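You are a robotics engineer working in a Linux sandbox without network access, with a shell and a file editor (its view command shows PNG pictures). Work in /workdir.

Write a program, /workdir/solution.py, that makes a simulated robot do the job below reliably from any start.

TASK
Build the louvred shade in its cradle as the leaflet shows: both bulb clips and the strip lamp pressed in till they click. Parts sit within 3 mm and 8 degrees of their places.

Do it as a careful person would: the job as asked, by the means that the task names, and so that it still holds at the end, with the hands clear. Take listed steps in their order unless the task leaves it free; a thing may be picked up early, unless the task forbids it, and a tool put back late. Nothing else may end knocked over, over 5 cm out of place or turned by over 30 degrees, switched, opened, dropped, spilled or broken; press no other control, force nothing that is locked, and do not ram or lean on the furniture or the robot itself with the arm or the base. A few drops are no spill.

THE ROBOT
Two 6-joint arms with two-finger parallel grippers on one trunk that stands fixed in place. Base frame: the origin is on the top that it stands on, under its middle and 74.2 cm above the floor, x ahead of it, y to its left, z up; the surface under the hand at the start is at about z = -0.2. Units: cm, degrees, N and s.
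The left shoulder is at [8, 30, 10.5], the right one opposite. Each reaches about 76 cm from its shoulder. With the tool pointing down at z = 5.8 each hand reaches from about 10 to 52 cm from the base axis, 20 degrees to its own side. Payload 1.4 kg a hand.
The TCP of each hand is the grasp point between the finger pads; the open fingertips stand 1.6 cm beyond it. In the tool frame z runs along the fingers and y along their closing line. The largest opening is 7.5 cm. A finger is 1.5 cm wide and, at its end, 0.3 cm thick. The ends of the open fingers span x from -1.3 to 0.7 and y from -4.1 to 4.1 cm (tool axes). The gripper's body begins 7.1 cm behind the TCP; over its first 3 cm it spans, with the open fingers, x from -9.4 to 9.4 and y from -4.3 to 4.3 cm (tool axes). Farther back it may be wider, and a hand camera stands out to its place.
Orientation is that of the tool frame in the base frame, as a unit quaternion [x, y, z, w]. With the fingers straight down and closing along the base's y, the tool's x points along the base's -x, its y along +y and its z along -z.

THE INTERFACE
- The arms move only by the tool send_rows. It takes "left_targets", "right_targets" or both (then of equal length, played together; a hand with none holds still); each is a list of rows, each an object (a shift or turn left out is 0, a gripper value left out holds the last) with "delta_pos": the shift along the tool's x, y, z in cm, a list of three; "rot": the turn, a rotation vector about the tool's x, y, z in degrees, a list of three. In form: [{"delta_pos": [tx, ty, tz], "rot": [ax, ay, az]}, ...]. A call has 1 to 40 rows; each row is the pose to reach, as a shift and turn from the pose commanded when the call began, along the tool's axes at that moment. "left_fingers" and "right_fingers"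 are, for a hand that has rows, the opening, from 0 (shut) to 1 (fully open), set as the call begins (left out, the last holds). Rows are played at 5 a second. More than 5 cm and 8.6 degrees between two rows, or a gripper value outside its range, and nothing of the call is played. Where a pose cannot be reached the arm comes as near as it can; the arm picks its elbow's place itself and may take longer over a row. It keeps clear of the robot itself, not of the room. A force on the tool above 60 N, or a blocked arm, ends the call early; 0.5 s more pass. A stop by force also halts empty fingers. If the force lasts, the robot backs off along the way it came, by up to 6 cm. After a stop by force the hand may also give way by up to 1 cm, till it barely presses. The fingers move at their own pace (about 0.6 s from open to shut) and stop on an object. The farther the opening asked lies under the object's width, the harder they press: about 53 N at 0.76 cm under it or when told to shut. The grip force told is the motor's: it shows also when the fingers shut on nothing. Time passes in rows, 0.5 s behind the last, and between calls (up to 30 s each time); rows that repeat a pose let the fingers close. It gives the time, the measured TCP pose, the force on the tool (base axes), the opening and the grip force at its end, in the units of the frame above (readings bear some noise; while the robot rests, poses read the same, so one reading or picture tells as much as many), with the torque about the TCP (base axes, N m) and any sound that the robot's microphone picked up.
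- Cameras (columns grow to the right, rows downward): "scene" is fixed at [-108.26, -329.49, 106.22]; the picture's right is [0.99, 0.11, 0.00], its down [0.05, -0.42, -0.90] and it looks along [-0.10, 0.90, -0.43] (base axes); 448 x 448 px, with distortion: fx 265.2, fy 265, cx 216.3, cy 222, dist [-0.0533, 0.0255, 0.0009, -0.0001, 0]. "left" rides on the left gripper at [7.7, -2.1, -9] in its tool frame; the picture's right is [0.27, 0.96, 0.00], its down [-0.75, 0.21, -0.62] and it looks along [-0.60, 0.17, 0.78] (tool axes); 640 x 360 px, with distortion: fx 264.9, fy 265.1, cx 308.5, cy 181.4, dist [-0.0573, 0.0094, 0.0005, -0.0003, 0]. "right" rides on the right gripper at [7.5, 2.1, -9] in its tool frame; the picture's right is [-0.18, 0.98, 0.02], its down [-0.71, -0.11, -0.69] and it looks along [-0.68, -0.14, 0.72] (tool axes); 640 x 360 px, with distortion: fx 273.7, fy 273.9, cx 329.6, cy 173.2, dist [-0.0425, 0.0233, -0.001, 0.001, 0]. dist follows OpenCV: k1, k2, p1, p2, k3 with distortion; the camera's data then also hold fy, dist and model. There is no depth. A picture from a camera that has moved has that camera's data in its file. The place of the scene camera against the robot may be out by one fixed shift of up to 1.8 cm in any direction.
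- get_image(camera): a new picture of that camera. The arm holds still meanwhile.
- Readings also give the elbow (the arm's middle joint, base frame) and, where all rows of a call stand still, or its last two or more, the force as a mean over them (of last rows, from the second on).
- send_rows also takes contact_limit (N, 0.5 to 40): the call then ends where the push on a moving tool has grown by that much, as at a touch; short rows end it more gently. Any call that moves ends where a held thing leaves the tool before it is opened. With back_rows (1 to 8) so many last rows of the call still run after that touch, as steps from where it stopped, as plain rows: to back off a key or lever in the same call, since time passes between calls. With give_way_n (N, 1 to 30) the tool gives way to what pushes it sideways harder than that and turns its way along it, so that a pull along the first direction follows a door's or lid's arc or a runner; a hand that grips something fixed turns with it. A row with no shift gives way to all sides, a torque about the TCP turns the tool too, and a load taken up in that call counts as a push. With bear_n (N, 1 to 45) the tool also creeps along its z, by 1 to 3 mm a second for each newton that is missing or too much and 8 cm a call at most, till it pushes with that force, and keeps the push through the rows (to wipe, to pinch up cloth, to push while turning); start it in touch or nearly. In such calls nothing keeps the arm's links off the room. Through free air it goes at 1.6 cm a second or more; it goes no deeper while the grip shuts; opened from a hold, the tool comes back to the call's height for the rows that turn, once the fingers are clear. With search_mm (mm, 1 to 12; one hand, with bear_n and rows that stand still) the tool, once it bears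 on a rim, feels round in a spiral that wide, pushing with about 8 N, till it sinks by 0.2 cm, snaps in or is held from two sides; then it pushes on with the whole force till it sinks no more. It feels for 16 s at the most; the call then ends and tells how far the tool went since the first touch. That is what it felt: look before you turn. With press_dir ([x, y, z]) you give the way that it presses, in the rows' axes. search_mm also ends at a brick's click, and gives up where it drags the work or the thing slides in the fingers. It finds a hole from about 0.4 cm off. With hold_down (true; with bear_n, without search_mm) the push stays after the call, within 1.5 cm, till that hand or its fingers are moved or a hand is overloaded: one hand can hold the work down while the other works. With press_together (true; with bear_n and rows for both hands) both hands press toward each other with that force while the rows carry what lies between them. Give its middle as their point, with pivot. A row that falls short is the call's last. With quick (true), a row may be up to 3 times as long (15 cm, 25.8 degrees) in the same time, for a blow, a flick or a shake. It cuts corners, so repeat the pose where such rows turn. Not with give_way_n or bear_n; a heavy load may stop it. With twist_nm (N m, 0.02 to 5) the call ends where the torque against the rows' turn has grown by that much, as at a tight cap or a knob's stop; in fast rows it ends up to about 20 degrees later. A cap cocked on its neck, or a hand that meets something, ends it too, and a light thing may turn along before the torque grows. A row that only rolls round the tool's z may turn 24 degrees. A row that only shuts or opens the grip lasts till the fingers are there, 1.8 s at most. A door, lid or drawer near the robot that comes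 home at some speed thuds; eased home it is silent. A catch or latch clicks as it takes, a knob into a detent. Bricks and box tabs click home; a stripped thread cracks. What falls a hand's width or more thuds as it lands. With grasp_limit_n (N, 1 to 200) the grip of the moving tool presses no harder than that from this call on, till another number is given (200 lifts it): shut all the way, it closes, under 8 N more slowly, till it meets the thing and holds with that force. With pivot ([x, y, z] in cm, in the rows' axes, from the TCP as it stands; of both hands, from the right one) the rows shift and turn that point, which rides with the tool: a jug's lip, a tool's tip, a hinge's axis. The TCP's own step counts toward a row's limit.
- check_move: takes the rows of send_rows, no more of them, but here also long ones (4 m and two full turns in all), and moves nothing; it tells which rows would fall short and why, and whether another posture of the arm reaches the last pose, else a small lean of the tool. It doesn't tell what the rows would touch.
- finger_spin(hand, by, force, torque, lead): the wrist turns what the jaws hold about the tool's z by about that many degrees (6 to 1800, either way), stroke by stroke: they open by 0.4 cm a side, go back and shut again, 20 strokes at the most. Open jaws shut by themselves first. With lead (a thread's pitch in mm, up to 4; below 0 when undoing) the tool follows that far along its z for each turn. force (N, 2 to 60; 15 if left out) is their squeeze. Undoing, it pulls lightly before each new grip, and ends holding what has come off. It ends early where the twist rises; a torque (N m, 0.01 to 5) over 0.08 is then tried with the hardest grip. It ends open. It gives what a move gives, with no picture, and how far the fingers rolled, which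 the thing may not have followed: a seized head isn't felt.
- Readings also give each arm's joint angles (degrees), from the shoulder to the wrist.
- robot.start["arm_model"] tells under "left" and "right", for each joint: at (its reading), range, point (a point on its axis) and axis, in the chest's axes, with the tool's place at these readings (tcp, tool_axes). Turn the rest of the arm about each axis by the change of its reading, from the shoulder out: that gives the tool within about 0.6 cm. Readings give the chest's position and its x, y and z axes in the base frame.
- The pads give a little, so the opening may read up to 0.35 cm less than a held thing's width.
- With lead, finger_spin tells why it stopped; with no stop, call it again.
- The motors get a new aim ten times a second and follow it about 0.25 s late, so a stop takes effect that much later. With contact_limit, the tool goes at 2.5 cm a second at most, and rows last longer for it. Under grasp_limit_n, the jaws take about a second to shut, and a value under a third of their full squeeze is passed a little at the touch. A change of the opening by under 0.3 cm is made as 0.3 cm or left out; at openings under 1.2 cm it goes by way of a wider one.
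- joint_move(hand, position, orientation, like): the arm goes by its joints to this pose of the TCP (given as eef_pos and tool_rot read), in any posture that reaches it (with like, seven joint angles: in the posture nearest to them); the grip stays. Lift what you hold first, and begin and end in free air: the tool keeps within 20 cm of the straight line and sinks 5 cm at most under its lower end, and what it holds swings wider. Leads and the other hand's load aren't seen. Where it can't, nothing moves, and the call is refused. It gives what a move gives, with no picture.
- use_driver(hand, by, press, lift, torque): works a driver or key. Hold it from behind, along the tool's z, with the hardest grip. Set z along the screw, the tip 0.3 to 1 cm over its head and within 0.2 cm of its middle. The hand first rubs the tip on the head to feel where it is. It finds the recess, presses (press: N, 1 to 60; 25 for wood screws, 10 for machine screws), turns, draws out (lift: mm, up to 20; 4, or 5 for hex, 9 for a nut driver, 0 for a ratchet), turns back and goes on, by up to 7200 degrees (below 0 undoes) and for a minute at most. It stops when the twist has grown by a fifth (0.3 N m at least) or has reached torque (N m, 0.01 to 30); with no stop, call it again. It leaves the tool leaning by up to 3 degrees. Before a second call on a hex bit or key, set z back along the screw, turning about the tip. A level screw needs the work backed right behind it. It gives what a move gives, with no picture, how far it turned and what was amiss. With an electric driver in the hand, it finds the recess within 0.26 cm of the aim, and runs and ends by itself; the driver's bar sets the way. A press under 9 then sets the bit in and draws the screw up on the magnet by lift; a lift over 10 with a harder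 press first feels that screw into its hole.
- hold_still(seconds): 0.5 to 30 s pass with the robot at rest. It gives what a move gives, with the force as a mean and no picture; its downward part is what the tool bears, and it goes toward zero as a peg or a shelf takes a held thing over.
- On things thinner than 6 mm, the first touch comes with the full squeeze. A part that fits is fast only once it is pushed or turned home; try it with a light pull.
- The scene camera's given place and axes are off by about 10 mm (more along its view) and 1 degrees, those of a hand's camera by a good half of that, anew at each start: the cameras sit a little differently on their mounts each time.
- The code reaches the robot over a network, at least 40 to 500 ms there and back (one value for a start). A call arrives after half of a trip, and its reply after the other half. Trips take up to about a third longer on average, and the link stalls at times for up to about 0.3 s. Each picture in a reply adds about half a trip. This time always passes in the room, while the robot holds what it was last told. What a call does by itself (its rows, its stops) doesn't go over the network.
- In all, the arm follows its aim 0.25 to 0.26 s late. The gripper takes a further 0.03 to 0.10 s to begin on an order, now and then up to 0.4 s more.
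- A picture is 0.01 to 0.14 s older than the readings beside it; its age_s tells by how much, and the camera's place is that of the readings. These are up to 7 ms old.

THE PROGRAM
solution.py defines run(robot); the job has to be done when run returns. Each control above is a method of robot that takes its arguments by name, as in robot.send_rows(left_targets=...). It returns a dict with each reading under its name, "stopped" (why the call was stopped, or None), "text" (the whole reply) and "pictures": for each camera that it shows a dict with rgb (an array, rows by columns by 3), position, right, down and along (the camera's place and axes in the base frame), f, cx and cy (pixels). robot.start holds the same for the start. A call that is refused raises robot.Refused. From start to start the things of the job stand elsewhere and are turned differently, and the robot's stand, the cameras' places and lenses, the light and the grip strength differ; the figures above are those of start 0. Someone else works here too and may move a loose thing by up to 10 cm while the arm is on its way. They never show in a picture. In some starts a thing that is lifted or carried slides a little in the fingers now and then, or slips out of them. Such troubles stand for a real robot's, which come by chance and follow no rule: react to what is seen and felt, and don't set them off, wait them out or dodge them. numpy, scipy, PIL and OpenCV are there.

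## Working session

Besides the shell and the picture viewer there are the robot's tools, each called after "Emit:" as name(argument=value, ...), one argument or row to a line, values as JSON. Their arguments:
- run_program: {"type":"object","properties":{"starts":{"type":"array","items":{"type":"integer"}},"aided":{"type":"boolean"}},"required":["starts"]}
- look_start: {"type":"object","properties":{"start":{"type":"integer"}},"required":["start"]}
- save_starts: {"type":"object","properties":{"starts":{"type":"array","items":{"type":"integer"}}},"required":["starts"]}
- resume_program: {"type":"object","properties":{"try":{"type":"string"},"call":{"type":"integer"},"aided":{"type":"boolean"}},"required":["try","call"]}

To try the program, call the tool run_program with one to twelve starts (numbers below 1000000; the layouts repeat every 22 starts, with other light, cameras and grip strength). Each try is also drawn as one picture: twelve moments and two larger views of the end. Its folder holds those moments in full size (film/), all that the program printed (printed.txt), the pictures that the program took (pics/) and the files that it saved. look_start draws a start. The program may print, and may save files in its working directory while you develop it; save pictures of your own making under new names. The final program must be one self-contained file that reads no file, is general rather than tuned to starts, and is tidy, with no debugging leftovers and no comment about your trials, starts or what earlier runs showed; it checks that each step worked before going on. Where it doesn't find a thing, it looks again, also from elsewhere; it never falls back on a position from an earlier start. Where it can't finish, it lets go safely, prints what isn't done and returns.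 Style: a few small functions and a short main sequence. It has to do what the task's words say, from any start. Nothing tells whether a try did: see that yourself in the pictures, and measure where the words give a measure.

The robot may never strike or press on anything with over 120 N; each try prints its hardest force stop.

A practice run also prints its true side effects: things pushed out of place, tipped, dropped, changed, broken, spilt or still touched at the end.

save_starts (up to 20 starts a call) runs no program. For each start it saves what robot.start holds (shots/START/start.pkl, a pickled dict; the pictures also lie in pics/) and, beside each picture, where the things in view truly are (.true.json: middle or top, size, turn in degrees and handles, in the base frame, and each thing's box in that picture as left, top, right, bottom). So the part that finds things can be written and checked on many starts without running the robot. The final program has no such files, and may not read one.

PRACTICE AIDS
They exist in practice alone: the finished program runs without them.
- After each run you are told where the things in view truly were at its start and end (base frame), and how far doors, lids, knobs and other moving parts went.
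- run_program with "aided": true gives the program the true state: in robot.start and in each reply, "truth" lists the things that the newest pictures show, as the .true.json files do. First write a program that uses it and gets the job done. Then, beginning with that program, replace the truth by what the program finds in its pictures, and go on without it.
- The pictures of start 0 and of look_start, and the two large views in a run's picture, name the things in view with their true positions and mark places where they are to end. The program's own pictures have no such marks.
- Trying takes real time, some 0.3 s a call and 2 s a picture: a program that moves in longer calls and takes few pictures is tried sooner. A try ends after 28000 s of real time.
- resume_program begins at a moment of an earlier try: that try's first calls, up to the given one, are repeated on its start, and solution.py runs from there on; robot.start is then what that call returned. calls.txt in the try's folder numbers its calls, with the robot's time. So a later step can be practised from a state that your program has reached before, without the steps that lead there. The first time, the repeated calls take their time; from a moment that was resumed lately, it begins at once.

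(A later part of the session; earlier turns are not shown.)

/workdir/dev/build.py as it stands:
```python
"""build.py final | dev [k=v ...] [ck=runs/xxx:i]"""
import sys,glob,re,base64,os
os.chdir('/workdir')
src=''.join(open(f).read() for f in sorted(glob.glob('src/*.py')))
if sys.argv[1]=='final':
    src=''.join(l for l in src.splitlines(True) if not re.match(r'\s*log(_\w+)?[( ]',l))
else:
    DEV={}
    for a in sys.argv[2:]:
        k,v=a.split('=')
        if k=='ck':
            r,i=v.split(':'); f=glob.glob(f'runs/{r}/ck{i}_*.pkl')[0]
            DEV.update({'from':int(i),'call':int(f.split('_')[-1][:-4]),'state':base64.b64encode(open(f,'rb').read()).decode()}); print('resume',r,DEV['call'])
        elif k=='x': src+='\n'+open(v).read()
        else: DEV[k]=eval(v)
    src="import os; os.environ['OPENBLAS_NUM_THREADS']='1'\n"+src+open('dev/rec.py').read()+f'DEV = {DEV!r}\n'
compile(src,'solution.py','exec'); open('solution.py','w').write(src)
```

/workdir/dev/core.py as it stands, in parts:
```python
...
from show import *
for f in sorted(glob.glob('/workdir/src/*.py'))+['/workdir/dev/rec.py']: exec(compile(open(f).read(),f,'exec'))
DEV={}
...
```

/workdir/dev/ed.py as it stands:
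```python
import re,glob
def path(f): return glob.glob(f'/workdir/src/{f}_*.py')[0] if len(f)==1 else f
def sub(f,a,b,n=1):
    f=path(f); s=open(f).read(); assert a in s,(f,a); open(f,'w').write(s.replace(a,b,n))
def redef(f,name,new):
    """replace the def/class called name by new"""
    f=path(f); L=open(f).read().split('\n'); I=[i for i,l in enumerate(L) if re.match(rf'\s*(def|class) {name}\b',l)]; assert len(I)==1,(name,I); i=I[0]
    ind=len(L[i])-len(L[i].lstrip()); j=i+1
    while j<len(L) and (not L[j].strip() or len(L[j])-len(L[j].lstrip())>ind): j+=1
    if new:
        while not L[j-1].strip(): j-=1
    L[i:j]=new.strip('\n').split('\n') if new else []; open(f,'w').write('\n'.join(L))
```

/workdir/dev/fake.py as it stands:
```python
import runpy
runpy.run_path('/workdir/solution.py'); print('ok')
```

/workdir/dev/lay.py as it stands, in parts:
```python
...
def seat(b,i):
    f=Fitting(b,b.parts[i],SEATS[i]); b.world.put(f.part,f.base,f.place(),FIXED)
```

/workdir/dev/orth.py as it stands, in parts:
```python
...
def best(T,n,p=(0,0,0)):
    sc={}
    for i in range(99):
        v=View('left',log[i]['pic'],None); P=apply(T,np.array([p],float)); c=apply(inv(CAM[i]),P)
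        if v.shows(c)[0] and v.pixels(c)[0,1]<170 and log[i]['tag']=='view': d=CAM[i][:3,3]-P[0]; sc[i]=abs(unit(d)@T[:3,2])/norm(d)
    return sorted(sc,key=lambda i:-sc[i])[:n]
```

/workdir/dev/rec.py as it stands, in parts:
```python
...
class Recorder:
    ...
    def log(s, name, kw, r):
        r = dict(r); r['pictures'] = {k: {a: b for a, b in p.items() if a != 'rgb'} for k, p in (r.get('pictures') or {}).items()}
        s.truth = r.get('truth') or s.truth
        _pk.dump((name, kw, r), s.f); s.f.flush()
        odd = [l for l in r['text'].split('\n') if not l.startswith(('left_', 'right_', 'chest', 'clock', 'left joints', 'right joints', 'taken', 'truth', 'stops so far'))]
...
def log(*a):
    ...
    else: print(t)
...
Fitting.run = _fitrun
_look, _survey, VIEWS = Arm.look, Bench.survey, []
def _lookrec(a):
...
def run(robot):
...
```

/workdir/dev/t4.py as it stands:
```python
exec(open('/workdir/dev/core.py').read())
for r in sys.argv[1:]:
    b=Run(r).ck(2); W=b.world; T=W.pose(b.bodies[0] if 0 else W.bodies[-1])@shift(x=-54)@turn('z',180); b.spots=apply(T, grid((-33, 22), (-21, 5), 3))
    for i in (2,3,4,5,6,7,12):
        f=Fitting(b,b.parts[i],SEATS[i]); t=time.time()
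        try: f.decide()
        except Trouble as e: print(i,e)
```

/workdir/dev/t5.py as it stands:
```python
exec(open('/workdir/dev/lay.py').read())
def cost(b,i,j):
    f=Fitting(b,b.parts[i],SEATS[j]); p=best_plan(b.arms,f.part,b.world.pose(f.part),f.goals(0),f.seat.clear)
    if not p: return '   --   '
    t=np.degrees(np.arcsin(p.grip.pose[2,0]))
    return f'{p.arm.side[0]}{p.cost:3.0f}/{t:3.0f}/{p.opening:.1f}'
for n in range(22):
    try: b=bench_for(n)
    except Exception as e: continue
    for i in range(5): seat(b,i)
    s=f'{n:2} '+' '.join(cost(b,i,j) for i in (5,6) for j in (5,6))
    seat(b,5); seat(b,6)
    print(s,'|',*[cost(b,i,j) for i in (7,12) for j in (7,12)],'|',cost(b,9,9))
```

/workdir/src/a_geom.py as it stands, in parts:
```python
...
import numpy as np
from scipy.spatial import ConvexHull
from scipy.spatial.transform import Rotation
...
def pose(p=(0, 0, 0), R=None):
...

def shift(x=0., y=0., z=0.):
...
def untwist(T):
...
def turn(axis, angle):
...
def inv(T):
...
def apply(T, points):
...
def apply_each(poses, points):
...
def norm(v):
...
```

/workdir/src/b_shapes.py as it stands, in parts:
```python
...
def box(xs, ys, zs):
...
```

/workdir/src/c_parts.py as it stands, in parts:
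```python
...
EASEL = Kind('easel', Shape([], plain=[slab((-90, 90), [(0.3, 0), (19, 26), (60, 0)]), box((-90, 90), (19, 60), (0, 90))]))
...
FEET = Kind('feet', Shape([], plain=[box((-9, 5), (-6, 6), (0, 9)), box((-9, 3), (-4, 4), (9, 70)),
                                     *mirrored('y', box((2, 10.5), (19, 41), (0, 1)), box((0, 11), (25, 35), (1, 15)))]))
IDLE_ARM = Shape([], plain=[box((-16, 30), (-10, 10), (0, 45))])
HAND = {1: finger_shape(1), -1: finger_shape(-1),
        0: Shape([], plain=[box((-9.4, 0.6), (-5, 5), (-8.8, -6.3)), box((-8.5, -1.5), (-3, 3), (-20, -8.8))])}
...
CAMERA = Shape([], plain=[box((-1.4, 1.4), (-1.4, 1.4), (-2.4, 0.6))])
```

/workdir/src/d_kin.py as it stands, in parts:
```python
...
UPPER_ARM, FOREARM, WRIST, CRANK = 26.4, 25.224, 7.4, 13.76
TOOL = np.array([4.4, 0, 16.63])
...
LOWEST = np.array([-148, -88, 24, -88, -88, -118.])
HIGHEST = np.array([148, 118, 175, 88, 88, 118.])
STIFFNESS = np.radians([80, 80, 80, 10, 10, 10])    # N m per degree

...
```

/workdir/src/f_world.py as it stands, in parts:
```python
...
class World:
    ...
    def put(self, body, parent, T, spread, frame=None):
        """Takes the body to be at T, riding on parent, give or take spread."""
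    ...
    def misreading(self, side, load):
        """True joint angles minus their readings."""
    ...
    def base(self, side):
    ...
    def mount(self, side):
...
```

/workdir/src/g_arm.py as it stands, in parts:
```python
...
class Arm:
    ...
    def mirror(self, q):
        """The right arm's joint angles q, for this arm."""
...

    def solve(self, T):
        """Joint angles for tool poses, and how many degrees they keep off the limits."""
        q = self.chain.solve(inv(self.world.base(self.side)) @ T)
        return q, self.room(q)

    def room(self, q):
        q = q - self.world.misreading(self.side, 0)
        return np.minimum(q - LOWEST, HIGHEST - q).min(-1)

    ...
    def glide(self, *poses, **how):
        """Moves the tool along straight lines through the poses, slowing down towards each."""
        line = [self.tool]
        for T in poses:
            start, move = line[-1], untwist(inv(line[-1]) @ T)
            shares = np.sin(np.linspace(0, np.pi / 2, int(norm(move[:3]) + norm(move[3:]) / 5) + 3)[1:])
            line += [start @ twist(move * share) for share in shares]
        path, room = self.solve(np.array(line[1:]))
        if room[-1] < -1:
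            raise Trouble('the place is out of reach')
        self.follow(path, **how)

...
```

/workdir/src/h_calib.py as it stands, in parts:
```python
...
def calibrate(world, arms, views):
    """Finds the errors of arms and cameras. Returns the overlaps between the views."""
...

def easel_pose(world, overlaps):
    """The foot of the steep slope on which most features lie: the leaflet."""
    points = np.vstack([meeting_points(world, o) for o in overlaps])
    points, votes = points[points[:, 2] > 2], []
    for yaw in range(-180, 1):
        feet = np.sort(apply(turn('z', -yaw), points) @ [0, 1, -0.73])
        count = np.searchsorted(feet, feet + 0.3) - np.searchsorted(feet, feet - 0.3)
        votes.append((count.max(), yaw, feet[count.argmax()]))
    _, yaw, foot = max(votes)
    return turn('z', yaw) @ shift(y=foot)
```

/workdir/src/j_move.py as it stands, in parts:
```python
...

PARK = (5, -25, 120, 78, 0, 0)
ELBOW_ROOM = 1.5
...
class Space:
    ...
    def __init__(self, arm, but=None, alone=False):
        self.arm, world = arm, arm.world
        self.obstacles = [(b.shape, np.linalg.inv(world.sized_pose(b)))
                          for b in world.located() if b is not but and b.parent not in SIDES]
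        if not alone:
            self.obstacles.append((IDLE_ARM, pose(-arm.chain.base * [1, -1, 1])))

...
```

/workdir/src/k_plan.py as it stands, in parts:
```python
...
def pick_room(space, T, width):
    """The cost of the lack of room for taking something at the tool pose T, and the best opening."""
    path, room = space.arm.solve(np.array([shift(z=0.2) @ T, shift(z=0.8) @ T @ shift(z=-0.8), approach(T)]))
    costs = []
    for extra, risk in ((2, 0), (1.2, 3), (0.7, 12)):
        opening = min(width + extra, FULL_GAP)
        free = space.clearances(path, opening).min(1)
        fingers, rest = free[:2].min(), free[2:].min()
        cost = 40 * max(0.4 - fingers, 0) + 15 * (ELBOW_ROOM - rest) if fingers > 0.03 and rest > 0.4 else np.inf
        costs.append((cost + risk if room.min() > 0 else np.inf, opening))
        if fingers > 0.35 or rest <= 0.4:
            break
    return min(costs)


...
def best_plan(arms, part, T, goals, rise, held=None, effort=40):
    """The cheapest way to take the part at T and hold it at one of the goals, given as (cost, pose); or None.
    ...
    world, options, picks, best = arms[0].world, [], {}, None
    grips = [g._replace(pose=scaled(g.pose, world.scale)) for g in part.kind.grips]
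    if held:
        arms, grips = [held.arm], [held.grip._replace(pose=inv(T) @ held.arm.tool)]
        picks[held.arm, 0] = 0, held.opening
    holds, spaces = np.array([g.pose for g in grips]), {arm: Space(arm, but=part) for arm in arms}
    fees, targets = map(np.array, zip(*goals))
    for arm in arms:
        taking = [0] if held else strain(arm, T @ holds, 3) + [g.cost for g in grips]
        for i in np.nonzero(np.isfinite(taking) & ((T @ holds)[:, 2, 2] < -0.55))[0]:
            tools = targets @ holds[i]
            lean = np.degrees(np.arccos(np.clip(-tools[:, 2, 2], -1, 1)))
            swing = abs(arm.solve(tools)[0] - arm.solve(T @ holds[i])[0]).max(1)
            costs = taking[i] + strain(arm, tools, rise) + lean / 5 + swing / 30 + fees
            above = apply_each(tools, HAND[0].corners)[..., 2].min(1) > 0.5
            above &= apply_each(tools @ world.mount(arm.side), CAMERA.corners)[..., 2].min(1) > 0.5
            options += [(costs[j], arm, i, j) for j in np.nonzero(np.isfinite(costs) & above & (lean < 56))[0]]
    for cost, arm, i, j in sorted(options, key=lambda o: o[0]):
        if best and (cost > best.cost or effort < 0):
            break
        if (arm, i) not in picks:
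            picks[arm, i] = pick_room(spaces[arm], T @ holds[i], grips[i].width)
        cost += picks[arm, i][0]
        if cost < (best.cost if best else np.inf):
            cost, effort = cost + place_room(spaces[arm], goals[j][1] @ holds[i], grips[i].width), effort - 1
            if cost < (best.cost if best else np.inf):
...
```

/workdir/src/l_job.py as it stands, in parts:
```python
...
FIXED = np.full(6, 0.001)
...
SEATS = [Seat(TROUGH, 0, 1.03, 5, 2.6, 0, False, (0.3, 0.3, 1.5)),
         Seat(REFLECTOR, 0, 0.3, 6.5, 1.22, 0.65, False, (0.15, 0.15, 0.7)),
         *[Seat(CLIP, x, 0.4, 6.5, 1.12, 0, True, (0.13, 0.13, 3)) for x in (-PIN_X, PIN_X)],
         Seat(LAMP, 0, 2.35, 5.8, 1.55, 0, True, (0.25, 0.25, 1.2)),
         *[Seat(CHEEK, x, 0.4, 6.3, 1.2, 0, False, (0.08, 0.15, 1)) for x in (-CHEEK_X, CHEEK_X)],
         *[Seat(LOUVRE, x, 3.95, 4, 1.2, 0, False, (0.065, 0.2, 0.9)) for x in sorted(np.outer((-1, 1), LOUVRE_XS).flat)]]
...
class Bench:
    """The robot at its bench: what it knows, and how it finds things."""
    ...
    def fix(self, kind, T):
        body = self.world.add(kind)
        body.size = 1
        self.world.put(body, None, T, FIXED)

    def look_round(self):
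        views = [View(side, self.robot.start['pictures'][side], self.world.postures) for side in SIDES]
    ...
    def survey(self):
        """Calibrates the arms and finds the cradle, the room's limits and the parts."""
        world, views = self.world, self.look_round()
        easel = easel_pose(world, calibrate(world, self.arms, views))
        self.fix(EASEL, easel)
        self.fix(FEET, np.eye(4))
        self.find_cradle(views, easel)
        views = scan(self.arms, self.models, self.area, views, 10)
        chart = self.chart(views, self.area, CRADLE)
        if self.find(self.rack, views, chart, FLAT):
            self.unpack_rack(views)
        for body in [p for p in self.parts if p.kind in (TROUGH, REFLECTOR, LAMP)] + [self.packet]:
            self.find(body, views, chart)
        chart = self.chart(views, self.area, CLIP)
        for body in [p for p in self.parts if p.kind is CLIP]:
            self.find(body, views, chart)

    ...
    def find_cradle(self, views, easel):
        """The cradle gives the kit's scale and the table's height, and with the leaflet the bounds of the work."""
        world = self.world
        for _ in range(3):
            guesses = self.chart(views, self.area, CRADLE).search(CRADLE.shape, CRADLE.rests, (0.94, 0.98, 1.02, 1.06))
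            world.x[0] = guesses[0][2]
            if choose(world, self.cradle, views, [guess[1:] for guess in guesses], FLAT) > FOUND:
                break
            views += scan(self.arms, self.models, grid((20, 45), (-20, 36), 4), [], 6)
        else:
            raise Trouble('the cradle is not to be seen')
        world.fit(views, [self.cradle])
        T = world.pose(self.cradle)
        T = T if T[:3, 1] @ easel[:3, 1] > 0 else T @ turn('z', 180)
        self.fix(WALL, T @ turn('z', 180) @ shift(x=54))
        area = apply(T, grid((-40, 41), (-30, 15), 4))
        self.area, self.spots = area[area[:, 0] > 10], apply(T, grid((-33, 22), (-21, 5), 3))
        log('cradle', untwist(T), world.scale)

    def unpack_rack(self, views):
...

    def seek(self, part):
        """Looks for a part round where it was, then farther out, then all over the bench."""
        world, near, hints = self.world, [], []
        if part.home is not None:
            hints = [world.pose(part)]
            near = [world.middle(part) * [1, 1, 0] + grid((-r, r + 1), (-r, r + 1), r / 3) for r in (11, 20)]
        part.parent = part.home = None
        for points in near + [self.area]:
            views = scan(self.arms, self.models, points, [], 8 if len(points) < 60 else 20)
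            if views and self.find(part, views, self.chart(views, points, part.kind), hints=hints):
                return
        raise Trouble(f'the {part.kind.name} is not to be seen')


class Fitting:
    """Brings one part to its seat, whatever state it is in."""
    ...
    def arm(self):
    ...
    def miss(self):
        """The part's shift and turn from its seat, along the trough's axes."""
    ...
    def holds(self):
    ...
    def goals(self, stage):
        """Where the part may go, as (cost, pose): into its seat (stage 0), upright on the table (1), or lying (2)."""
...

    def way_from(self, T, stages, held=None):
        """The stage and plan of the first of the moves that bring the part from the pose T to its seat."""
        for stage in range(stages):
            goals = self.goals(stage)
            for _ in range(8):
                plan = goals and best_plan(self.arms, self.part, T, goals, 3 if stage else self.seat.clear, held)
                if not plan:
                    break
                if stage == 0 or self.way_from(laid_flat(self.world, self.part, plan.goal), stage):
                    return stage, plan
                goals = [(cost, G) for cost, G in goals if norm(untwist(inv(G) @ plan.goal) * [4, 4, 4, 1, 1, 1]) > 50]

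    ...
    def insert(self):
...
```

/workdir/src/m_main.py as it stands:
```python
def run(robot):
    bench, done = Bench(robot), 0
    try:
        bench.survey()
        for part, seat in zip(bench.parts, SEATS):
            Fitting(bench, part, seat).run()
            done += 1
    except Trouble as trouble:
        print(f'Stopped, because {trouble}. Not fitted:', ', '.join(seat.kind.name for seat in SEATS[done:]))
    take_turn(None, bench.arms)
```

```bash
cd /workdir; python - <<'E'
import sys; sys.path.insert(0,'dev')
from ed import *
redef('d','solve','''
    def solve(self, T, error):
        """Joint angles for tool poses (... x 4 x 4), and by how much the tool has to lean outwards to get there."""
        R, tip = T[..., :3, :3], T[..., :3, 3] - self.base
        wrist = tip - R @ TOOL
        heading = np.arctan2(wrist[..., 1:2], wrist[..., :1])
        c, s = np.cos(heading), np.sin(heading)
        ahead, aside = c * R[..., 0, :] + s * R[..., 1, :], c * R[..., 1, :] - s * R[..., 0, :]
        pitch = np.arctan2(ahead[..., 2:], R[..., 2, 2:]) % (2 * np.pi)
        tip, wrist = (p[..., 2:] + 1j * (c * p[..., :1] + s * p[..., 1:2] - 2) for p in (tip, wrist))
        reach = tip + (wrist - WRIST * np.exp(1j * pitch) - tip) * np.exp(-1j * LEANS)
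        elbow = np.arccos(np.clip((abs(reach) ** 2 - UPPER_ARM ** 2 - FOREARM ** 2) / (2 * UPPER_ARM * FOREARM), -1, 1))
        shoulder = np.angle(reach / (UPPER_ARM + FOREARM * np.exp(1j * elbow)))
        q = [heading, shoulder, elbow, pitch - LEANS - shoulder - elbow, -np.arcsin(np.clip(aside[..., 2:], -1, 1)),
             np.arctan2(aside[..., :1], aside[..., 1:2])]
        q = np.degrees(np.stack(np.broadcast_arrays(*q), -1)) + [0, 0, CRANK, -CRANK, 0, 0]
        first = np.argmax((q[..., 2] > LOWEST[2] + error[2]) & (q[..., 3] < HIGHEST[3] + error[3]) | (LEANS > 0.5), -1)
        return np.take_along_axis(q, first[..., None, None], -2)[..., 0, :], np.degrees(LEANS[first])
''')
sub('d',"STIFFNESS =","LEANS = np.radians([0, 1, 2, 3, 4, 6, 8, 11, 15, 30])\nSTIFFNESS =")
redef('g','solve','''
    def solve(self, T):
        """Joint angles for tool poses, and the degrees that they keep off the limits; below 0 where the tool leans."""
        error = self.world.misreading(self.side, 0)
        q, lean = self.chain.solve(inv(self.world.base(self.side)) @ T, error)
        room = np.minimum(q - error - LOWEST, HIGHEST + error - q).min(-1)
        return q, np.where(room < -1, -99, np.where(lean > 0, -lean, np.maximum(room, 0)))
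''')
redef('g','room','')
sub('g',"if room[-1] < -1:","if room[-1] < -20:")
redef('k','strain','''
def strain(arm, tools, rise, least):
    """The cost of holding the tool at poses, with the least room for the joints, and of lifting it by rise."""
    room, above = arm.solve(np.array([tools, shift(z=rise) @ tools]))[1]
    cost = 150 / np.maximum(np.minimum(room, above + 10), 6) + 3 * np.maximum(6 - room, 0) - np.minimum(above, 0)
    return np.where((room > least) & (above > -9), cost, np.inf)
''')
sub('k',"if room.min() > 0 else","if room.min() > -12 else")
sub('k',"strain(arm, T @ holds, 3)","strain(arm, T @ holds, 3, -5 if part.shape.radius < 8 else 0)")
sub('k','''            tools = targets @ holds[i]
            lean = np.degrees(np.arccos(np.clip(-tools[:, 2, 2], -1, 1)))
            swing = abs(arm.solve(tools)[0] - arm.solve(T @ holds[i])[0]).max(1)
            costs = taking[i] + strain(arm, tools, rise) + lean / 5 + swing / 30 + fees
            above = apply_each(tools, HAND[0].corners)[..., 2].min(1) > 0.5
            above &= apply_each(tools @ world.mount(arm.side), CAMERA.corners)[..., 2].min(1) > 0.5
            options += [(costs[j], arm, i, j) for j in np.nonzero(np.isfinite(costs) & above & (lean < 56))[0]]
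''','''            tools = targets @ holds[i]
            lean = np.degrees(np.arccos(np.clip(-tools[:, 2, 2], -1, 1)))
            js = np.nonzero((lean < 56) & ((tools[:, 2, :3] @ outmost.T).min(1) + tools[:, 2, 3] > 0.5))[0]
            swing = abs(arm.solve(tools[js])[0] - arm.solve(T @ holds[i])[0]).max(1)
            costs = taking[i] + strain(arm, tools[js], rise, 3) + lean[js] / 5 + swing / 30 + fees[js]
            options += [(cost, arm, i, j) for cost, j in zip(costs, js) if cost < np.inf]
''')
sub('k',"        taking = [0]","        outmost = np.vstack([HAND[0].corners, apply(world.mount(arm.side), CAMERA.corners)])\n        taking = [0]")
sub('j',"PARK = (5, -25, 120, 78, 0, 0)","PARK = (-10, -25, 120, 78, 0, 0)")
sub('j',"pose(-arm.chain.base * [1, -1, 1])","turn('z', arm.mirror(PARK)[0]) @ pose(-arm.chain.base * [1, -1, 1])")
sub('c',"box((-16, 30), (-10, 10), (0, 45))","box((-16, 28), (-7.5, 7.5), (0, 45))")
sub('a',"from scipy.spatial import ConvexHull","from scipy.optimize import linear_sum_assignment\nfrom scipy.spatial import ConvexHull")
sub('l','''    def seek(self, part):''','''    def assign(self, indices):
        """Sorts alike parts so that each goes to the seat that suits it best."""
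        parts = [self.parts[i] for i in indices]
        if len(parts) > 1:
            costs = [[Fitting(self, part, SEATS[i]).effort() for part in parts] for i in indices]
            for i, j in zip(indices, linear_sum_assignment(np.square(costs))[1]):
                self.parts[i] = parts[j]

    def seek(self, part):''')
sub('l','''    def way_from(self''','''    def effort(self):
        if self.lost:
            return 0
        plan = best_plan(self.arms, self.part, self.world.pose(self.part), self.goals(0), self.seat.clear)
        return plan.cost if plan else 150 + norm(self.miss()[:3])

    def way_from(self''')
sub('m','''        for part, seat in zip(bench.parts, SEATS):
            Fitting(bench, part, seat).run()
            done += 1
''','''        for _, alike in itertools.groupby(SEATS, key=lambda seat: seat.kind):
            indices = range(done, done + len(list(alike)))
            bench.assign(indices)
            for i in indices:
                Fitting(bench, bench.parts[i], SEATS[i]).run()
                done += 1
''')
sub('dev/rec.py',"_look, _survey,","_assign = Bench.assign\nBench.assign = lambda b, I: I[0] > DEV.get('from', -1) and _assign(b, I)\n_look, _survey,")
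# easel: align with the cradle
sub('h','''def easel_pose(world, overlaps):
    """The foot of the steep slope on which most features lie: the leaflet."""''','''def easel_pose(world, overlaps, yaws):
    """The foot of the steep slope, facing one of the ways, on which most features lie: the leaflet."""''')
sub('h',"for yaw in range(-180, 1):","for yaw in yaws:")
sub('l','''        easel = easel_pose(world, calibrate(world, self.arms, views))
        self.fix(EASEL, easel)
        self.fix(FEET, np.eye(4))
        self.find_cradle(views, easel)
''','''        overlaps = calibrate(world, self.arms, views)
        easel = self.fix(EASEL, easel_pose(world, overlaps, range(-180, 1)))
        self.fix(FEET, np.eye(4))
        frame = self.find_cradle(views, world.pose(easel))
        if abs(untwist(inv(frame) @ world.pose(easel))[5]) < 8:
            world.put(easel, None, easel_pose(world, overlaps, untwist(frame)[5:]), FIXED)
''')
sub('l',"        self.world.put(body, None, T, FIXED)\n","        self.world.put(body, None, T, FIXED)\n        return body\n")
sub('l',"        log('cradle', untwist(T), world.scale)\n","        log('cradle', untwist(T), world.scale, untwist(inv(T) @ easel))\n        return T\n")
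E
time python dev/t5.py; time python dev/t4.py 013_start0 013_start5
```

```text
 0 r 35/-30/2.8 r 18/  0/2.8 r 57/-30/2.8 r 31/  0/2.8 | r 26/-20/2.2 r 15/  0/2.2 r 26/-20/2.2 r 18/  0/2.2 | r 21/-10/2.2
 1 r 32/-30/2.8 r 18/  0/2.8 r 61/-20/2.8 r 36/  0/2.8 | r 24/-10/2.2 r 15/  0/2.2 r 25/-10/2.2 r 18/  0/2.2 | r 21/-10/2.2
 3 r 27/-20/2.8 r 16/  0/2.8 r 31/-20/2.8 r 20/  0/2.8 | r 22/-10/2.2 r 13/  0/2.2 r 20/-10/2.2 r 14/  0/2.2 | r 15/  0/2.2
 4 r 34/-30/2.8 r 19/-10/2.8 r 78/-30/2.8 r 59/-10/2.8 | r 28/-20/2.2 r 16/  0/2.2 r 27/-20/2.2 r 20/  0/2.2 | r 22/-10/2.2
 5 r 29/-20/2.8 r 16/  0/2.8 r 36/-20/2.8 r 24/  0/2.8 | r 24/-10/2.2 r 14/  0/2.2 r 21/-10/2.2 r 16/  0/2.2 | r 17/  0/2.2
 6 r 72/-40/2.8 r 20/-10/2.8 r120/-40/2.8 r 66/-10/2.8 | r 33/-30/2.2 r 18/  0/2.2 r 35/-30/2.2 r 22/-10/2.2 | r 25/-10/2.2
 9 r 34/-30/2.8 r 16/  0/2.8 r 39/-30/2.8 r 22/  0/2.8 | r 23/-10/2.2 r 13/  0/2.2 r 22/-10/2.2 r 15/  0/2.2 | r 17/  0/2.2
10 r 32/-30/2.8 r 19/  0/2.8 r 67/-30/2.8 r 47/ -0/2.8 | r 28/-20/2.2 r 16/  0/2.2 r 26/-20/2.2 r 19/  0/2.2 | r 22/-10/2.2
11 r 34/-20/2.8 r 17/  0/2.8 r 40/-20/2.8 r 22/  0/2.8 | r 23/-10/2.2 r 14/  0/2.2 r 22/-10/2.2 r 16/  0/2.2 | r 18/  0/2.2
15 r 29/-20/2.8 r 16/  0/2.8 r 30/-20/2.8 r 17/  0/2.8 | r 19/  0/2.2 r 12/  0/2.2 r 19/-10/2.2 r 13/  0/2.2 | r 14/  0/2.2
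17 r 35/-30/2.8 r 17/  0/2.8 r 55/-30/2.8 r 28/  0/2.8 | r 27/-20/2.2 r 14/  0/2.2 r 25/-20/2.2 r 17/  0/2.2 | r 21/-10/2.2
18 r 34/-30/2.8 r 16/  0/2.8 r 42/-30/2.8 r 23/  0/2.8 | r 24/-10/2.2 r 14/  0/2.2 r 22/-10/2.2 r 16/  0/2.2 | r 18/  0/2.2
21 l 22/-20/2.8 r 18/ -0/2.8    --    r 18/ -0/2.8 | l 27/-10/2.2 l 17/  0/2.2 l 30/-30/2.2 r 19/ -0/2.2 | l 20/  0/2.2
plan 1 right 40.58 4.76 [19.77 -10.11 0.29 -20.9 12.1 118.6] cpu 1
plan 1 right 76.81 4.76 [21.58 -3.53 0.36 0.0 25.0 0.0] cpu 1
plan 0 right 20.91 4.50 [37.09 -2.56 3.39 0.1 -0.0 93.5] cpu 1
plan 0 right 35.43 2.78 [36.31 10.18 1.50 0.0 0.1 -86.5] cpu 1
plan 0 right 33.50 2.78 [37.87 -15.29 1.47 0.1 -0.0 93.5] cpu 1
plan 0 right 52.62 0.90 [36.61 5.21 4.95 0.0 0.1 -86.5] cpu 1
plan 0 right 38.26 0.90 [37.57 -10.33 4.93 0.1 -0.0 93.5] cpu 1
plan 1 right 77.24 4.76 [23.47 -6.53 0.31 0.0 20.0 0.0] cpu 1
plan 2 right 21.92 4.76 [22.75 -22.95 0.90 -69.3 69.3 69.3] cpu 2
plan 0 right 20.83 4.50 [38.63 -10.63 3.57 -0.2 -0.0 85.2] cpu 2
plan 0 right 46.98 2.78 [39.75 2.72 1.55 0.0 -0.2 -94.8] cpu 2
plan 0 right 18.78 2.78 [37.51 -23.99 1.60 0.0 -0.2 -94.8] cpu 2
plan 0 right 44.60 0.90 [39.31 -2.48 5.19 0.0 -0.2 -94.8] cpu 2
plan 0 right 33.45 0.90 [37.94 -18.78 5.22 0.0 -0.2 -94.8] cpu 2
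real	0m1.818s
user	0m1.736s
sys	0m0.056s

real	0m1.856s
user	0m1.805s
sys	0m0.048s
```

```bash
cd /workdir; python dev/build.py dev troubles=4 && python dev/fake.py
```

```text
ok
```

Emit:
run_program(
  starts=[3,6],
  aided=true,
)

```text
start 3: the program ran to its end; ended at 932 s after 456 calls; force stops 0; side effects: none; picture: runs/014_start3/film.png
truly, at the start (base frame, cm): slotted trough middle [25.4, 30.0, 2.7], turned 93.0 degrees; brass louvre middle [33.3, -29.9, 1.7], turned 2.0 degrees; brass louvre middle [36.3, -29.7, 1.7], turned 2.0 degrees; brass louvre middle [39.1, -29.6, 1.7], turned 2.0 degrees; brass louvre middle [42.2, -29.5, 1.7], turned 2.0 degrees; brass louvre middle [45.0, -29.4, 1.7], turned 2.0 degrees; walnut end cheek middle [27.2, -30.1, 3.6], turned 2.0 degrees; walnut end cheek middle [48.1, -29.3, 3.6], turned 2.0 degrees; bulb clip middle [36.2, -39.5, 0.8], turned 60.0 degrees; strip lamp middle [44.6, -2.4, 2.1], turned -88.0 degrees; dimmer packet middle [23.6, -42.1, 1.3], turned -20.0 degrees; leaflet middle [59.1, -1.8, 13.1], turned -87.0 degrees; white spares box inner wall middle [36.5, -62.1, 0.0], turned to 0.0 degrees (shut 90.0, open 0.0); white spares box left front ear middle [48.8, -68.8, 0.0], turned to -0.0 degrees (shut 90.0, open 0.0)
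truly, at the end (base frame, cm): slotted trough middle [33.2, -5.9, 3.9], turned 92.0 degrees; reflector strip middle [33.2, -6.0, 2.0], turned -88.0 degrees; brass louvre middle [33.3, -10.7, 6.4], turned 92.0 degrees; brass louvre middle [33.4, -13.9, 6.4], turned 92.0 degrees; brass louvre middle [33.3, -7.5, 6.4], turned 92.0 degrees; brass louvre middle [33.0, -1.1, 6.4], turned 92.0 degrees; brass louvre middle [32.9, 2.0, 6.4], turned 92.0 degrees; walnut end cheek middle [33.7, -19.0, 4.8], turned 92.0 degrees; bulb clip middle [33.6, -16.9, 3.0], turned -88.0 degrees; bulb clip middle [32.8, 5.0, 3.0], turned -88.0 degrees; strip lamp middle [33.2, -5.9, 3.5], turned -88.0 degrees; dimmer packet middle [23.6, -42.1, 1.3], turned -20.0 degrees; white spares box right front ear middle [23.0, -65.6, 0.0], turned to -0.0 degrees (shut 90.0, open 0.0); white spares box inner wall middle [36.5, -62.1, 0.0], turned to 0.0 degrees (shut 90.0, open 0.0); white spares box wall top middle [36.2, -64.7, 0.0], turned to 0.0 degrees (shut 90.0, open 0.0); white spares box front wall middle [35.8, -67.4, 0.0], turned to -0.0 degrees (shut 90.0, open 0.0)
truly, parts that move: white spares box inner wall turns from 90 (shut) to 0 (open) degrees: 0 at the start, 0 to 0 on the way, 0 at the end; white spares box left front ear turns from 90 (shut) to 0 (open) degrees: -0 at the start, -0 to -0 on the way, -0 at the end; white spares box right front ear turns from 90 (shut) to 0 (open) degrees: -0 at the start, -0 to -0 on the way, -0 at the end; white spares box front wall turns from 90 (shut) to 0 (open) degrees: -0 at the start, -0 to -0 on the way, -0 at the end; white spares box wall top turns from 90 (shut) to 0 (open) degrees: 0 at the start, 0 to 0 on the way, 0 at the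 end; white spares box right side turns from 90 (shut) to 0 (open) degrees: 0 at the start, 0 to 0 on the way, 0 at the end

start 6: the program ran to its end; ended at 440 s after 232 calls; force stops 0; side effects: none; picture: runs/014_start6/film.png
truly, at the start (base frame, cm): slotted trough middle [28.0, 25.2, 2.7], turned 8.0 degrees; reflector strip middle [18.9, -4.2, 0.4], turned 118.0 degrees; brass louvre middle [34.7, -24.5, 1.6], turned 7.0 degrees; brass louvre middle [37.9, -24.1, 1.6], turned 7.0 degrees; brass louvre middle [41.2, -23.8, 1.6], turned 7.0 degrees; brass louvre middle [44.4, -23.4, 1.6], turned 7.0 degrees; brass louvre middle [47.8, -23.0, 1.6], turned 7.0 degrees; brass louvre middle [50.8, -22.6, 1.6], turned 7.0 degrees; walnut end cheek middle [31.6, -24.9, 3.6], turned 7.0 degrees; walnut end cheek middle [54.2, -22.2, 3.6], turned 7.0 degrees; strip lamp middle [47.4, 7.0, 2.0], turned -83.0 degrees; dimmer packet middle [41.0, -42.0, 1.1], turned -37.0 degrees; white spares box inner wall middle [38.8, -50.3, -0.2], turned to 0.0 degrees (shut 90.0, open 0.0); white spares box wall top middle [38.6, -52.9, -0.2], turned to 0.0 degrees (shut 90.0, open 0.0); white spares box front wall middle [38.4, -55.6, -0.2], turned to -0.0 degrees (shut 90.0, open 0.0); leaflet middle [61.5, 5.8, 12.9], turned -83.0 degrees
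truly, at the end (base frame, cm): slotted trough middle [28.3, -32.3, 3.9], turned 173.0 degrees; reflector strip middle [28.2, -32.3, 1.9], turned -7.0 degrees; brass louvre middle [34.8, -23.3, 1.6], turned 7.0 degrees; walnut end cheek middle [31.7, -22.7, 3.7], turned 7.0 degrees; walnut end cheek middle [54.2, -22.2, 3.6], turned 7.0 degrees; strip lamp middle [47.4, 7.0, 2.0], turned -83.0 degrees; white spares box right front ear middle [25.5, -54.5, -0.2], turned to -0.0 degrees (shut 90.0, open 0.0); white spares box right side middle [24.8, -63.7, -0.2], turned to 0.0 degrees (shut 90.0, open 0.0); white spares box right back ear middle [24.2, -72.6, -0.2], turned to 0.0 degrees (shut 90.0, open 0.0); white spares box front wall middle [38.4, -55.6, -0.2], turned to -0.0 degrees (shut 90.0, open 0.0); white spares box wall top middle [38.6, -52.9, -0.2], turned to 0.0 degrees (shut 90.0, open 0.0); white spares box inner wall middle [38.8, -50.3, -0.2], turned to 0.0 degrees (shut 90.0, open 0.0); white spares box middle [37.8, -64.6, -0.2], turned 176.0 degrees; dimmer packet middle [40.9, -42.9, 1.1], turned -31.0 degrees; white spares box right lid wing middle [24.6, -81.5, -0.2], turned to 0.0 degrees (shut 90.0, open 0.0); white spares box back wall middle [37.1, -73.6, -0.2], turned to -0.0 degrees (shut 90.0, open 0.0)
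truly, parts that move: white spares box inner wall turns from 90 (shut) to 0 (open) degrees: 0 at the start, 0 to 0 on the way, 0 at the end; white spares box wall top turns from 90 (shut) to 0 (open) degrees: 0 at the start, 0 to 0 on the way, 0 at the end; white spares box front wall turns from 90 (shut) to 0 (open) degrees: -0 at the start, -0 to -0 on the way, -0 at the end; white spares box right front ear turns from 90 (shut) to 0 (open) degrees: -0 at the start, -0 to -0 on the way, -0 at the end; white spares box left front ear turns from 90 (shut) to 0 (open) degrees: -0 at the start, -0 to -0 on the way, -0 at the end; white spares box right side turns from 90 (shut) to 0 (open) degrees: 0 at the start, 0 to 0 on the way, 0 at the end; white spares box right back ear turns from 90 (shut) to 0 (open) degrees: 0 at the start, 0 to 0 on the way, 0 at the end; white spares box left side turns from 90 (shut) to 0 (open) degrees: 0 at the start, 0 to 0 on the way, 0 at the end
clip: it is not where it was
clip: there is no way to grip it
clip: there is no way to grip it
clip: there is no way to grip it
clip: there is no way to grip it
too many troubles
```

```bash
cd /workdir; dev/l 014_start3 0 999 'view|in hand|seen|load|grip' | cut -c1-150; dev/l 014_start6 0 95 'view|in hand|seen|load|grip'
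```

```text
66 cradle [32.41 -6.14 0 0 0 -88.3] .99 [-7.36 15.89 0 0 0 .3]
66 scan 0 [1.24 2.87 6.49]
66 find rack .39 [36.67 -30.03 3.45] True
66 find trough .43 [24.84 29.70 2.71] True
66 find reflector .64 [20.26 -5.98 .72] True
66 find lamp .67 [43.87 -2.86 1.94] False
66 find packet .74 [22.47 -42.35 1.39] True
66 find clip .49 [35.13 -39.91 .77] True
66 find clip .39 [23.18 -21.82 .81] True
66 lag [.51, .26, .37, .6, .86, .7] [.19 -.04 0]
66 lag [.36, .26, .27, .54, .81, .83] [.18 -.05 0]
66 === 0 trough cpu 25
66 plan 0 left 19.83 2.30 [32.44 -6.18 1.04 0 0 91.7] cpu 25
90 lined 11 [.11 -.50 0 -1.1 -.1 .2] [.04 .44 2.03 1.6 -.5 0]
91 peck [.03 .34 1.25 2.0 -.9 .2] T[33.0, -5.9, 5.0] 92.0 2
92 down [.15 0 .18 -1.3 -.2 .1] T[33.2, -5.7, 3.9] 92.0 1
97 check = T[33.2, -5.7, 3.9] 92.0 0
97 === 1 reflector cpu 26
97 plan 0 right 10.55 6.98 [32.43 -6.18 1.99 0 0 91.7] cpu 26
122 lined 11 [.14 -.03 0 -.4 -.9 .1] [.01 -.14 1.97 -.7 .1 -.1]
123 peck [-.18 .11 .57 1.2 1.4 -.1] T(-.09 .11 .42 y0 t2)
124 down [-.16 .08 .84 -.3 .1 0] T(-.09 .11 .72 y0 t1)
129 check = T(0 -.01 -.08 y0 t0)
129 === 2 clip cpu 27
129 plan 2 right 21.63 4.76 [18.22 -8.35 .88 90.7 52.4 -90.7] cpu 28
137 plan 2 right 15.62 4.76 [16.44 3.64 .88 46.7 80.9 -46.7] cpu 29
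145 plan 1 right 42.58 4.76 [11.46 -.89 .15 -13.1 3.5 149.5] cpu 30
153 plan 1 right 37.56 4.76 [11.46 -.89 .15 -13.1 3.5 149.5] cpu 30
161 plan 0 right 20.96 4.76 [32.69 -17.02 1.56 .2 .2 91.8] cpu 31
174 lined 1 [-.03 .02 0 -.9 -.3 .1] [.09 -.23 1.87 -.6 -.1 -.1]
175 peck [-.04 .13 .39 2.2 .6 -.1] T(.02 -.11 .44 y0 t2)
176 down [.01 .18 .17 -.1 -.1 0] T(-.08 -.01 .14 y0 t0)
177   TEXT heard: snap
177 press 8 [-.08 .11 .03 -.1 -.1 -.2] [-1.1, -.9, 6.1] T(-.08 -.01 .04 y0 t0)
182 check = T(-.08 -.01 .05 y0 t0)
182 === 3 clip cpu 32
182 plan 2 right 18.80 4.76 [17.51 -11.01 .88 -69.3 69.3 69.3] cpu 32
190 plan 2 right 8.87 4.76 [17.51 -11.01 .88 -69.3 69.3 69.3] cpu 33
198 plan 1 left 35.06 4.76 [22.49 17.46 .15 -2.6 9.8 29.9] cpu 33
207 plan 1 left 32.54 4.76 [14.40 8.56 .30 26.1 7.0 -148.0] cpu 34
215 plan 0 left 15.91 4.76 [32.06 4.82 1.53 0 0 92.0] cpu 34
230 lined 3 [.03 0 0 -.5 .4 -.3] [-.14 -.08 1.73 -.2 .3 .3]
231 peck [.02 .04 .24 1.0 -1.4 .2] T(-.02 .09 .35 y0 t2)
232 down [0 -.01 -.02 -.2 .4 .3] T(.08 .09 .15 y0 t0)
233 press 8 [-.04 .04 0 -.2 .4 .1] [-2.9, 1.7, 4.6] T(.08 .09 .15 y0 t0)
234   TEXT heard: snap
234 press 16 [-.03 .04 -.11 -.1 .3 .3] [-2.0, 1.3, 11.5] T(-.02 .09 .05 y0 t0)
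239 check = T(.08 .08 .06 y0 t0)
239 === 4 lamp cpu 35
239 plan 0 right 15.09 4.50 [32.34 -6.21 3.48 8.0 8.2 91.4] cpu 35
256 lined 4 [-.01 .11 0 -.2 -.7 0] [.09 -.18 2.14 -.6 0 .1]
257 peck [-.18 .05 .59 1.4 1.9 0] T(0 0 .54 y0 t5)
258 down [-.17 .08 .11 -.1 -.1 .1] T(-.10 0 .04 y0 t3)
259 press 8 [-.20 .05 .09 -.1 -.1 0] [-4.1, -5.0, 5.9] T(-.10 0 .04 y0 t3)
260   TEXT heard: snap
260 press 16 [-.11 .15 .09 -.1 -.1 .2] [-2.1, -1.6, 14.0] T(-.10 0 .04 y0 t3)
265 check [-.07 -.03 -.22 -.2 -2.7 .1] T(0 0 .04 y0 t3)
265 === 5 cheek cpu 36
265 plan 0 right 17.62 2.78 [32.80 -19.15 1.53 0 .1 91.9] cpu 36
288 lined 11 [.01 -.10 0 -1.6 -.4 -.1] [.02 .04 1.80 .4 0 .1]
289 peck [-.04 .31 .47 2.8 .7 .1] T(-.08 -.04 .24 y0 t2)
290 down [.01 .10 .28 -.8 -.2 -.1] T(-.08 -.04 .04 y0 t1)
295 check [-.01 0 0 0 0 0] T(-.09 -.14 .04 y0 t0)
295 === 6 cheek cpu 38
295 plan 0 right 26.33 2.78 [32.00 6.83 1.57 .3 .2 91.5] cpu 38
312 lined 5 [.01 -.01 0 -.9 -.2 0] [.07 .01 1.84 .4 -.5 0]
313 peck [-.20 .03 .24 1.4 1.3 -.1] T(-.02 .17 .28 y0 t2)
314 down [-.14 -.02 .02 -.2 -.2 -.1] T(-.02 .17 .08 y0 t0)
319 check [-.03 -.03 .04 -.2 -.4 0] T(-.02 .16 .07 y0 t0)
319 === 7 louvre cpu 39
319 plan 0 right 12.39 2.20 [32.59 -14.12 5.08 0 .4 91.5] cpu 39
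334 lined 3 [-.02 .03 0 -.9 -.9 0] [.06 -.10 1.80 -.1 .4 0]
335 peck [-.01 .21 .28 2.6 1.7 .1] T(-.06 .05 .22 y0 t3)
336 down [-.07 .05 .01 -.5 0 -.1] T(-.06 .05 -.08 y0 t1)
341 check = T(-.06 .05 -.08 y0 t0)
341 === 8 louvre cpu 40
341 plan 0 right 12.55 2.20 [32.51 -10.99 5.01 .2 .3 91.7] cpu 40
357 lined 4 [.03 .01 0 -.5 -.9 .1] [0 -.04 1.57 -.1 .5 -.1]
358 peck [-.13 .10 .36 1.8 1.5 -.2] T(-.04 -.03 .02 y0 t1)
359 down [-.08 .18 .35 0 -.3 -.2] T(-.14 .07 .02 y0 t1)
364 check = T(-.04 .07 -.08 y0 t0)
364 === 9 louvre cpu 42
364 plan 0 right 13.10 2.20 [32.43 -7.82 4.98 .4 .5 91.7] cpu 42
381 lined 5 [0 -.08 0 -.9 -.2 -.2] [.03 .04 1.64 .3 -.3 .3]
382 peck [-.12 .12 .35 2.2 .9 .1] T(-.01 .18 .23 y1 t1)
383 down [-.08 .03 .16 -.2 -.3 0] T(-.11 .08 .03 y0 t1)
388 check [-.24 -.09 .14 .6 7.7 0] T(-.01 .08 -.07 y0 t3)
388 === 10 louvre cpu 43
388 plan 0 right 14.72 2.20 [32.35 -4.67 4.97 .5 .6 91.8] cpu 43
407 lined 7 [.01 -.04 0 -.7 -.3 0] [.04 0 1.82 -.1 -.3 0]
408 peck [-.05 .10 .41 1.6 .9 -.1] T(-.08 .19 .23 y0 t2)
409 down [-.04 .06 .12 -.1 0 0] T(-.09 .08 -.07 y0 t0)
414 check [-.26 -.05 .10 .6 8.0 -.1] T(.01 .08 -.07 y0 t4)
414 === 11 louvre cpu 45
414 plan 0 right 15.70 2.20 [32.26 -1.49 4.97 .5 .6 91.8] cpu 45
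427 lined 1 [0 -.04 0 -.9 -.5 0] [.06 0 1.88 0 -.2 0]
428 peck [0 .13 .41 1.7 1.1 0] T(-.06 .19 .43 y0 t2)
429 down [-.04 .03 .02 0 -.1 -.1] T(-.06 .09 -.07 y0 t0)
434 check [-.23 0 .07 .5 7.9 -.2] T(.04 .08 -.07 y0 t4)
434 === 12 louvre cpu 46
434 plan 0 right 18.22 2.20 [32.17 1.68 4.98 .5 .5 91.7] cpu 46
448 lined 2 [-.01 -.04 0 -.9 -.3 -.1] [.08 0 1.98 .2 -.5 .1]
449 peck [.04 .05 .52 1.5 .7 .1] T(-.04 -.03 .44 y0 t1)
450 down [.04 .12 .06 .3 -.5 .1] T(-.04 .07 -.06 y0 t1)
455 check = T(-.04 .07 -.07 y0 t0)
456 END cpu 48
66 cradle [35.31 -1.29 0 0 0 -84.8] 1.08 [-4.31 15.91 0 0 0 -.2]
66 scan 0 [1.67 2.87 5.74]
66 find rack .23  False
66 find trough .41 [27.39 24.21 2.92] True
66 find reflector .64 [17.53 -4.88 .91] True
66 find lamp .64 [46.39 5.55 2.17] False
66 find packet .73 [38.54 -43.05 1.34] True
66 find clip .50 [15.53 -32.53 .79] True
66 find clip .26  False
66 lag [.46, .27, .37, .51, .69, .8] [.19 -.05 0]
66 lag [.46, .28, .31, .66, .71, .73] [.18 -.04 0]
66 === 0 trough cpu 26
66 plan 0 left 16.84 2.30 [35.34 -1.31 1.12 .1 0 -84.8] cpu 26
83 lined 5 [-.02 -.08 0 -.4 .6 0] [-.10 .02 3.53 -.2 .3 0]
84 peck [.15 .18 1.82 1.1 -1.7 0] T[36.4, -.1, 5.7] -83.0 2
85 down [.15 .09 .13 -.4 -.1 .2] T[36.5, 0, 4.0] -83.0 0
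90 check = T[36.5, 0, 4.0] -83.0 0
90 === 1 reflector cpu 27
90 plan 0 right 11.54 6.98 [35.34 -1.31 2.14 0 -.1 95.2] cpu 27
```

```bash
cd /workdir; dev/l 014_start6 90 999 'load' | cut -c1-190
```

```text
90   view trough [.30 .28 .05] [.70]
90 check = T[36.5, 0, 4.0] -83.0 0
90 === 1 reflector cpu 27
90 plan 0 right 11.54 6.98 [35.34 -1.31 2.14 0 -.1 95.2] cpu 27
93   view reflector [.56 .52 .48]
93 seen [-.01 .02 0 0 0 0]
95   view reflector [.50 .45 .41]
97 grip [-.03 .12 .02 -.1 .2 0] 5.20 5.38
99   view reflector [.27 .45 .40]
99 in hand [-.05 -.03 -.04 .4 .2 -.3] 
101   view reflector [.52 .49 .45] [.46 .41]
101 in hand = [.35 -.03 6.96 -.5 -.1 -.2]
103   view reflector [.44 .41 .37] [.24 .53]
103 in hand = [.19 .03 1.94 .1 -.4 -.1]
115 lined 11 [-.06 .12 0 1.1 0 -.2] [-.12 -.06 2.00 -.3 .5 .1]
116 peck [.09 -.15 .72 -1.3 -.7 .2] T(.09 -.02 .58 y0 t1)
117 down [.17 -.03 .78 .6 0 .1] T(.09 -.02 .58 y0 t1)
118   view reflector [.41 .38 .34] [.22 .52]
118 in hand = [.10 -.09 .71 .3 0 .3]
122   view reflector [.15 .16 .31] [.01]
122 check [.16 -.17 2.86 -1.0 -2.4 .4] T(.08 -.13 .08 y0 t1)
122 === 2 clip cpu 28
122 scan 14 [.39 1.90 3.02]
152 find clip .46 [14.91 -23.00 .77] True
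152 plan 2 right 16.93 4.76 [20.56 -20.84 .95 -127.3 0 127.3] cpu 31
154   view clip [.33 .29 .26]
154 seen [.02 -.01 .01 0 0 -.2]
156   view clip [.37 .33 .29]
158 grip [.03 .01 -.01 .1 -.1 0] 2.96 2.98
160   view clip [.28 .37 .33]
160 in hand [.04 -.04 .02 -.3 -.3 -.1] 
160 plan 2 right 9.95 4.76 [19.27 -9.67 .95 -110.4 29.6 110.4] cpu 32
162   view clip [.43 .45 .42]
162 in hand [-.01 -.04 .01 -.6 -.2 -.6] 
168   view clip [.51 .46 .42]
168 plan 1 left 78.78 4.76 [19.62 9.87 .40 26.1 15.1 -117.8] cpu 32
171   view clip [.40 .35 .31]
171 seen [.03 .17 -.01 -.1 0 -.2]
173   view clip [.25 .22 .18]
175 grip [.04 -.11 -.08 .3 -.2 -.2] 2.96 2.98
177   view clip [.32 .40 .36]
177 in hand [-.06 .04 0 .9 1.9 -.3] 
177 plan 1 left 46.01 4.76 [19.62 9.87 .40 26.1 15.1 -117.8] cpu 33
179   view clip [.52 .50 .47]
179 in hand = 
185   view clip [.14 .12 .28]
185 plan 0 left 11.12 4.76 [34.24 10.57 1.50 .1 -.7 -84.9] cpu 33
187   view clip [.05 .02 -.02]
187 seen =
189   view clip [.05 .02 -.02]
191 grip [.04 .02 -.06 0 .1 0] 2.96 2.98
193   view clip [.08 .20 .19]
193 in hand = 
195   view clip [.19 .43 .43] [.57 .05]
195 in hand [-.03 .06 .13 .7 .4 .2] [.07 .47 7.17 .2 .8 0]
197   view clip [.37 .35 .30] [.54 .05]
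197 in hand = [.04 -.06 2.02 .4 -.4 0]
198 lined 1 [-.04 -.02 0 .1 -.3 -.1] [.20 .16 1.98 .9 -.7 .1]
199 peck [-.08 -.13 .46 -1.1 1.1 .1] T(-32.16 10.65 .79 y-78 t1)
200 down [-.03 -.43 -.29 -.4 -.5 .1] T(-32.09 10.34 -.01 y-78 t2)
201 press 8 [.01 -.47 -.34 -.5 -.5 .1] [-3.4, 2.5, 2.2] T(-32.09 10.34 -.01 y-78 t2)
202 press 16 [-.01 -.52 -.34 -.6 -.5 .2] [-2.8, 2.2, 10.7] T(-32.09 10.34 -.01 y-78 t2)
203 press 24 [.03 -.61 -.33 -.9 -.2 0] [-2.2, 1.3, 20.7] T(-32.09 10.34 -.11 y-78 t1)
204 press 32 [-.05 -.71 -.45 -1.3 .1 .1] [-1.2, .2, 28.3] T(-32.09 10.34 -.11 y-78 t1)
205 press 40 [-.09 -.73 -.51 -1.4 .2 0] [.6, -1.8, 35.8] T(-32.09 10.34 -.11 y-78 t1)
206 press 48 [-.06 -.78 -.49 -1.4 .3 -.1] [0, -.1, 43.0] T(-32.09 10.34 -.11 y-78 t1)
207   view clip [.30 .28 .26] [.33 .04]
207 in hand = [.01 -.72 -.40 -1.2 0 0]
211   view clip [-.01 .38 .36] [.08]
211 check [-.08 -.49 -.65 -.6 .7 .4] T(-32.09 10.33 -.12 y-78 t0)
211 === 3 clip cpu 34
211 plan 2 right 33.05 4.76 [20.06 -25.17 .95 -90.7 52.4 90.7] cpu 34
214   view clip [.03 .11 .02]
214 TROUBLE it is not where it was
214 scan 8 [1.92 2.87 4.14]
232 find clip .44 [1.92 -19.98 1.60] True
232 TROUBLE there is no way to grip it
232 TROUBLE there is no way to grip it
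232 TROUBLE there is no way to grip it
232 TROUBLE there is no way to grip it
232 END cpu 37
```

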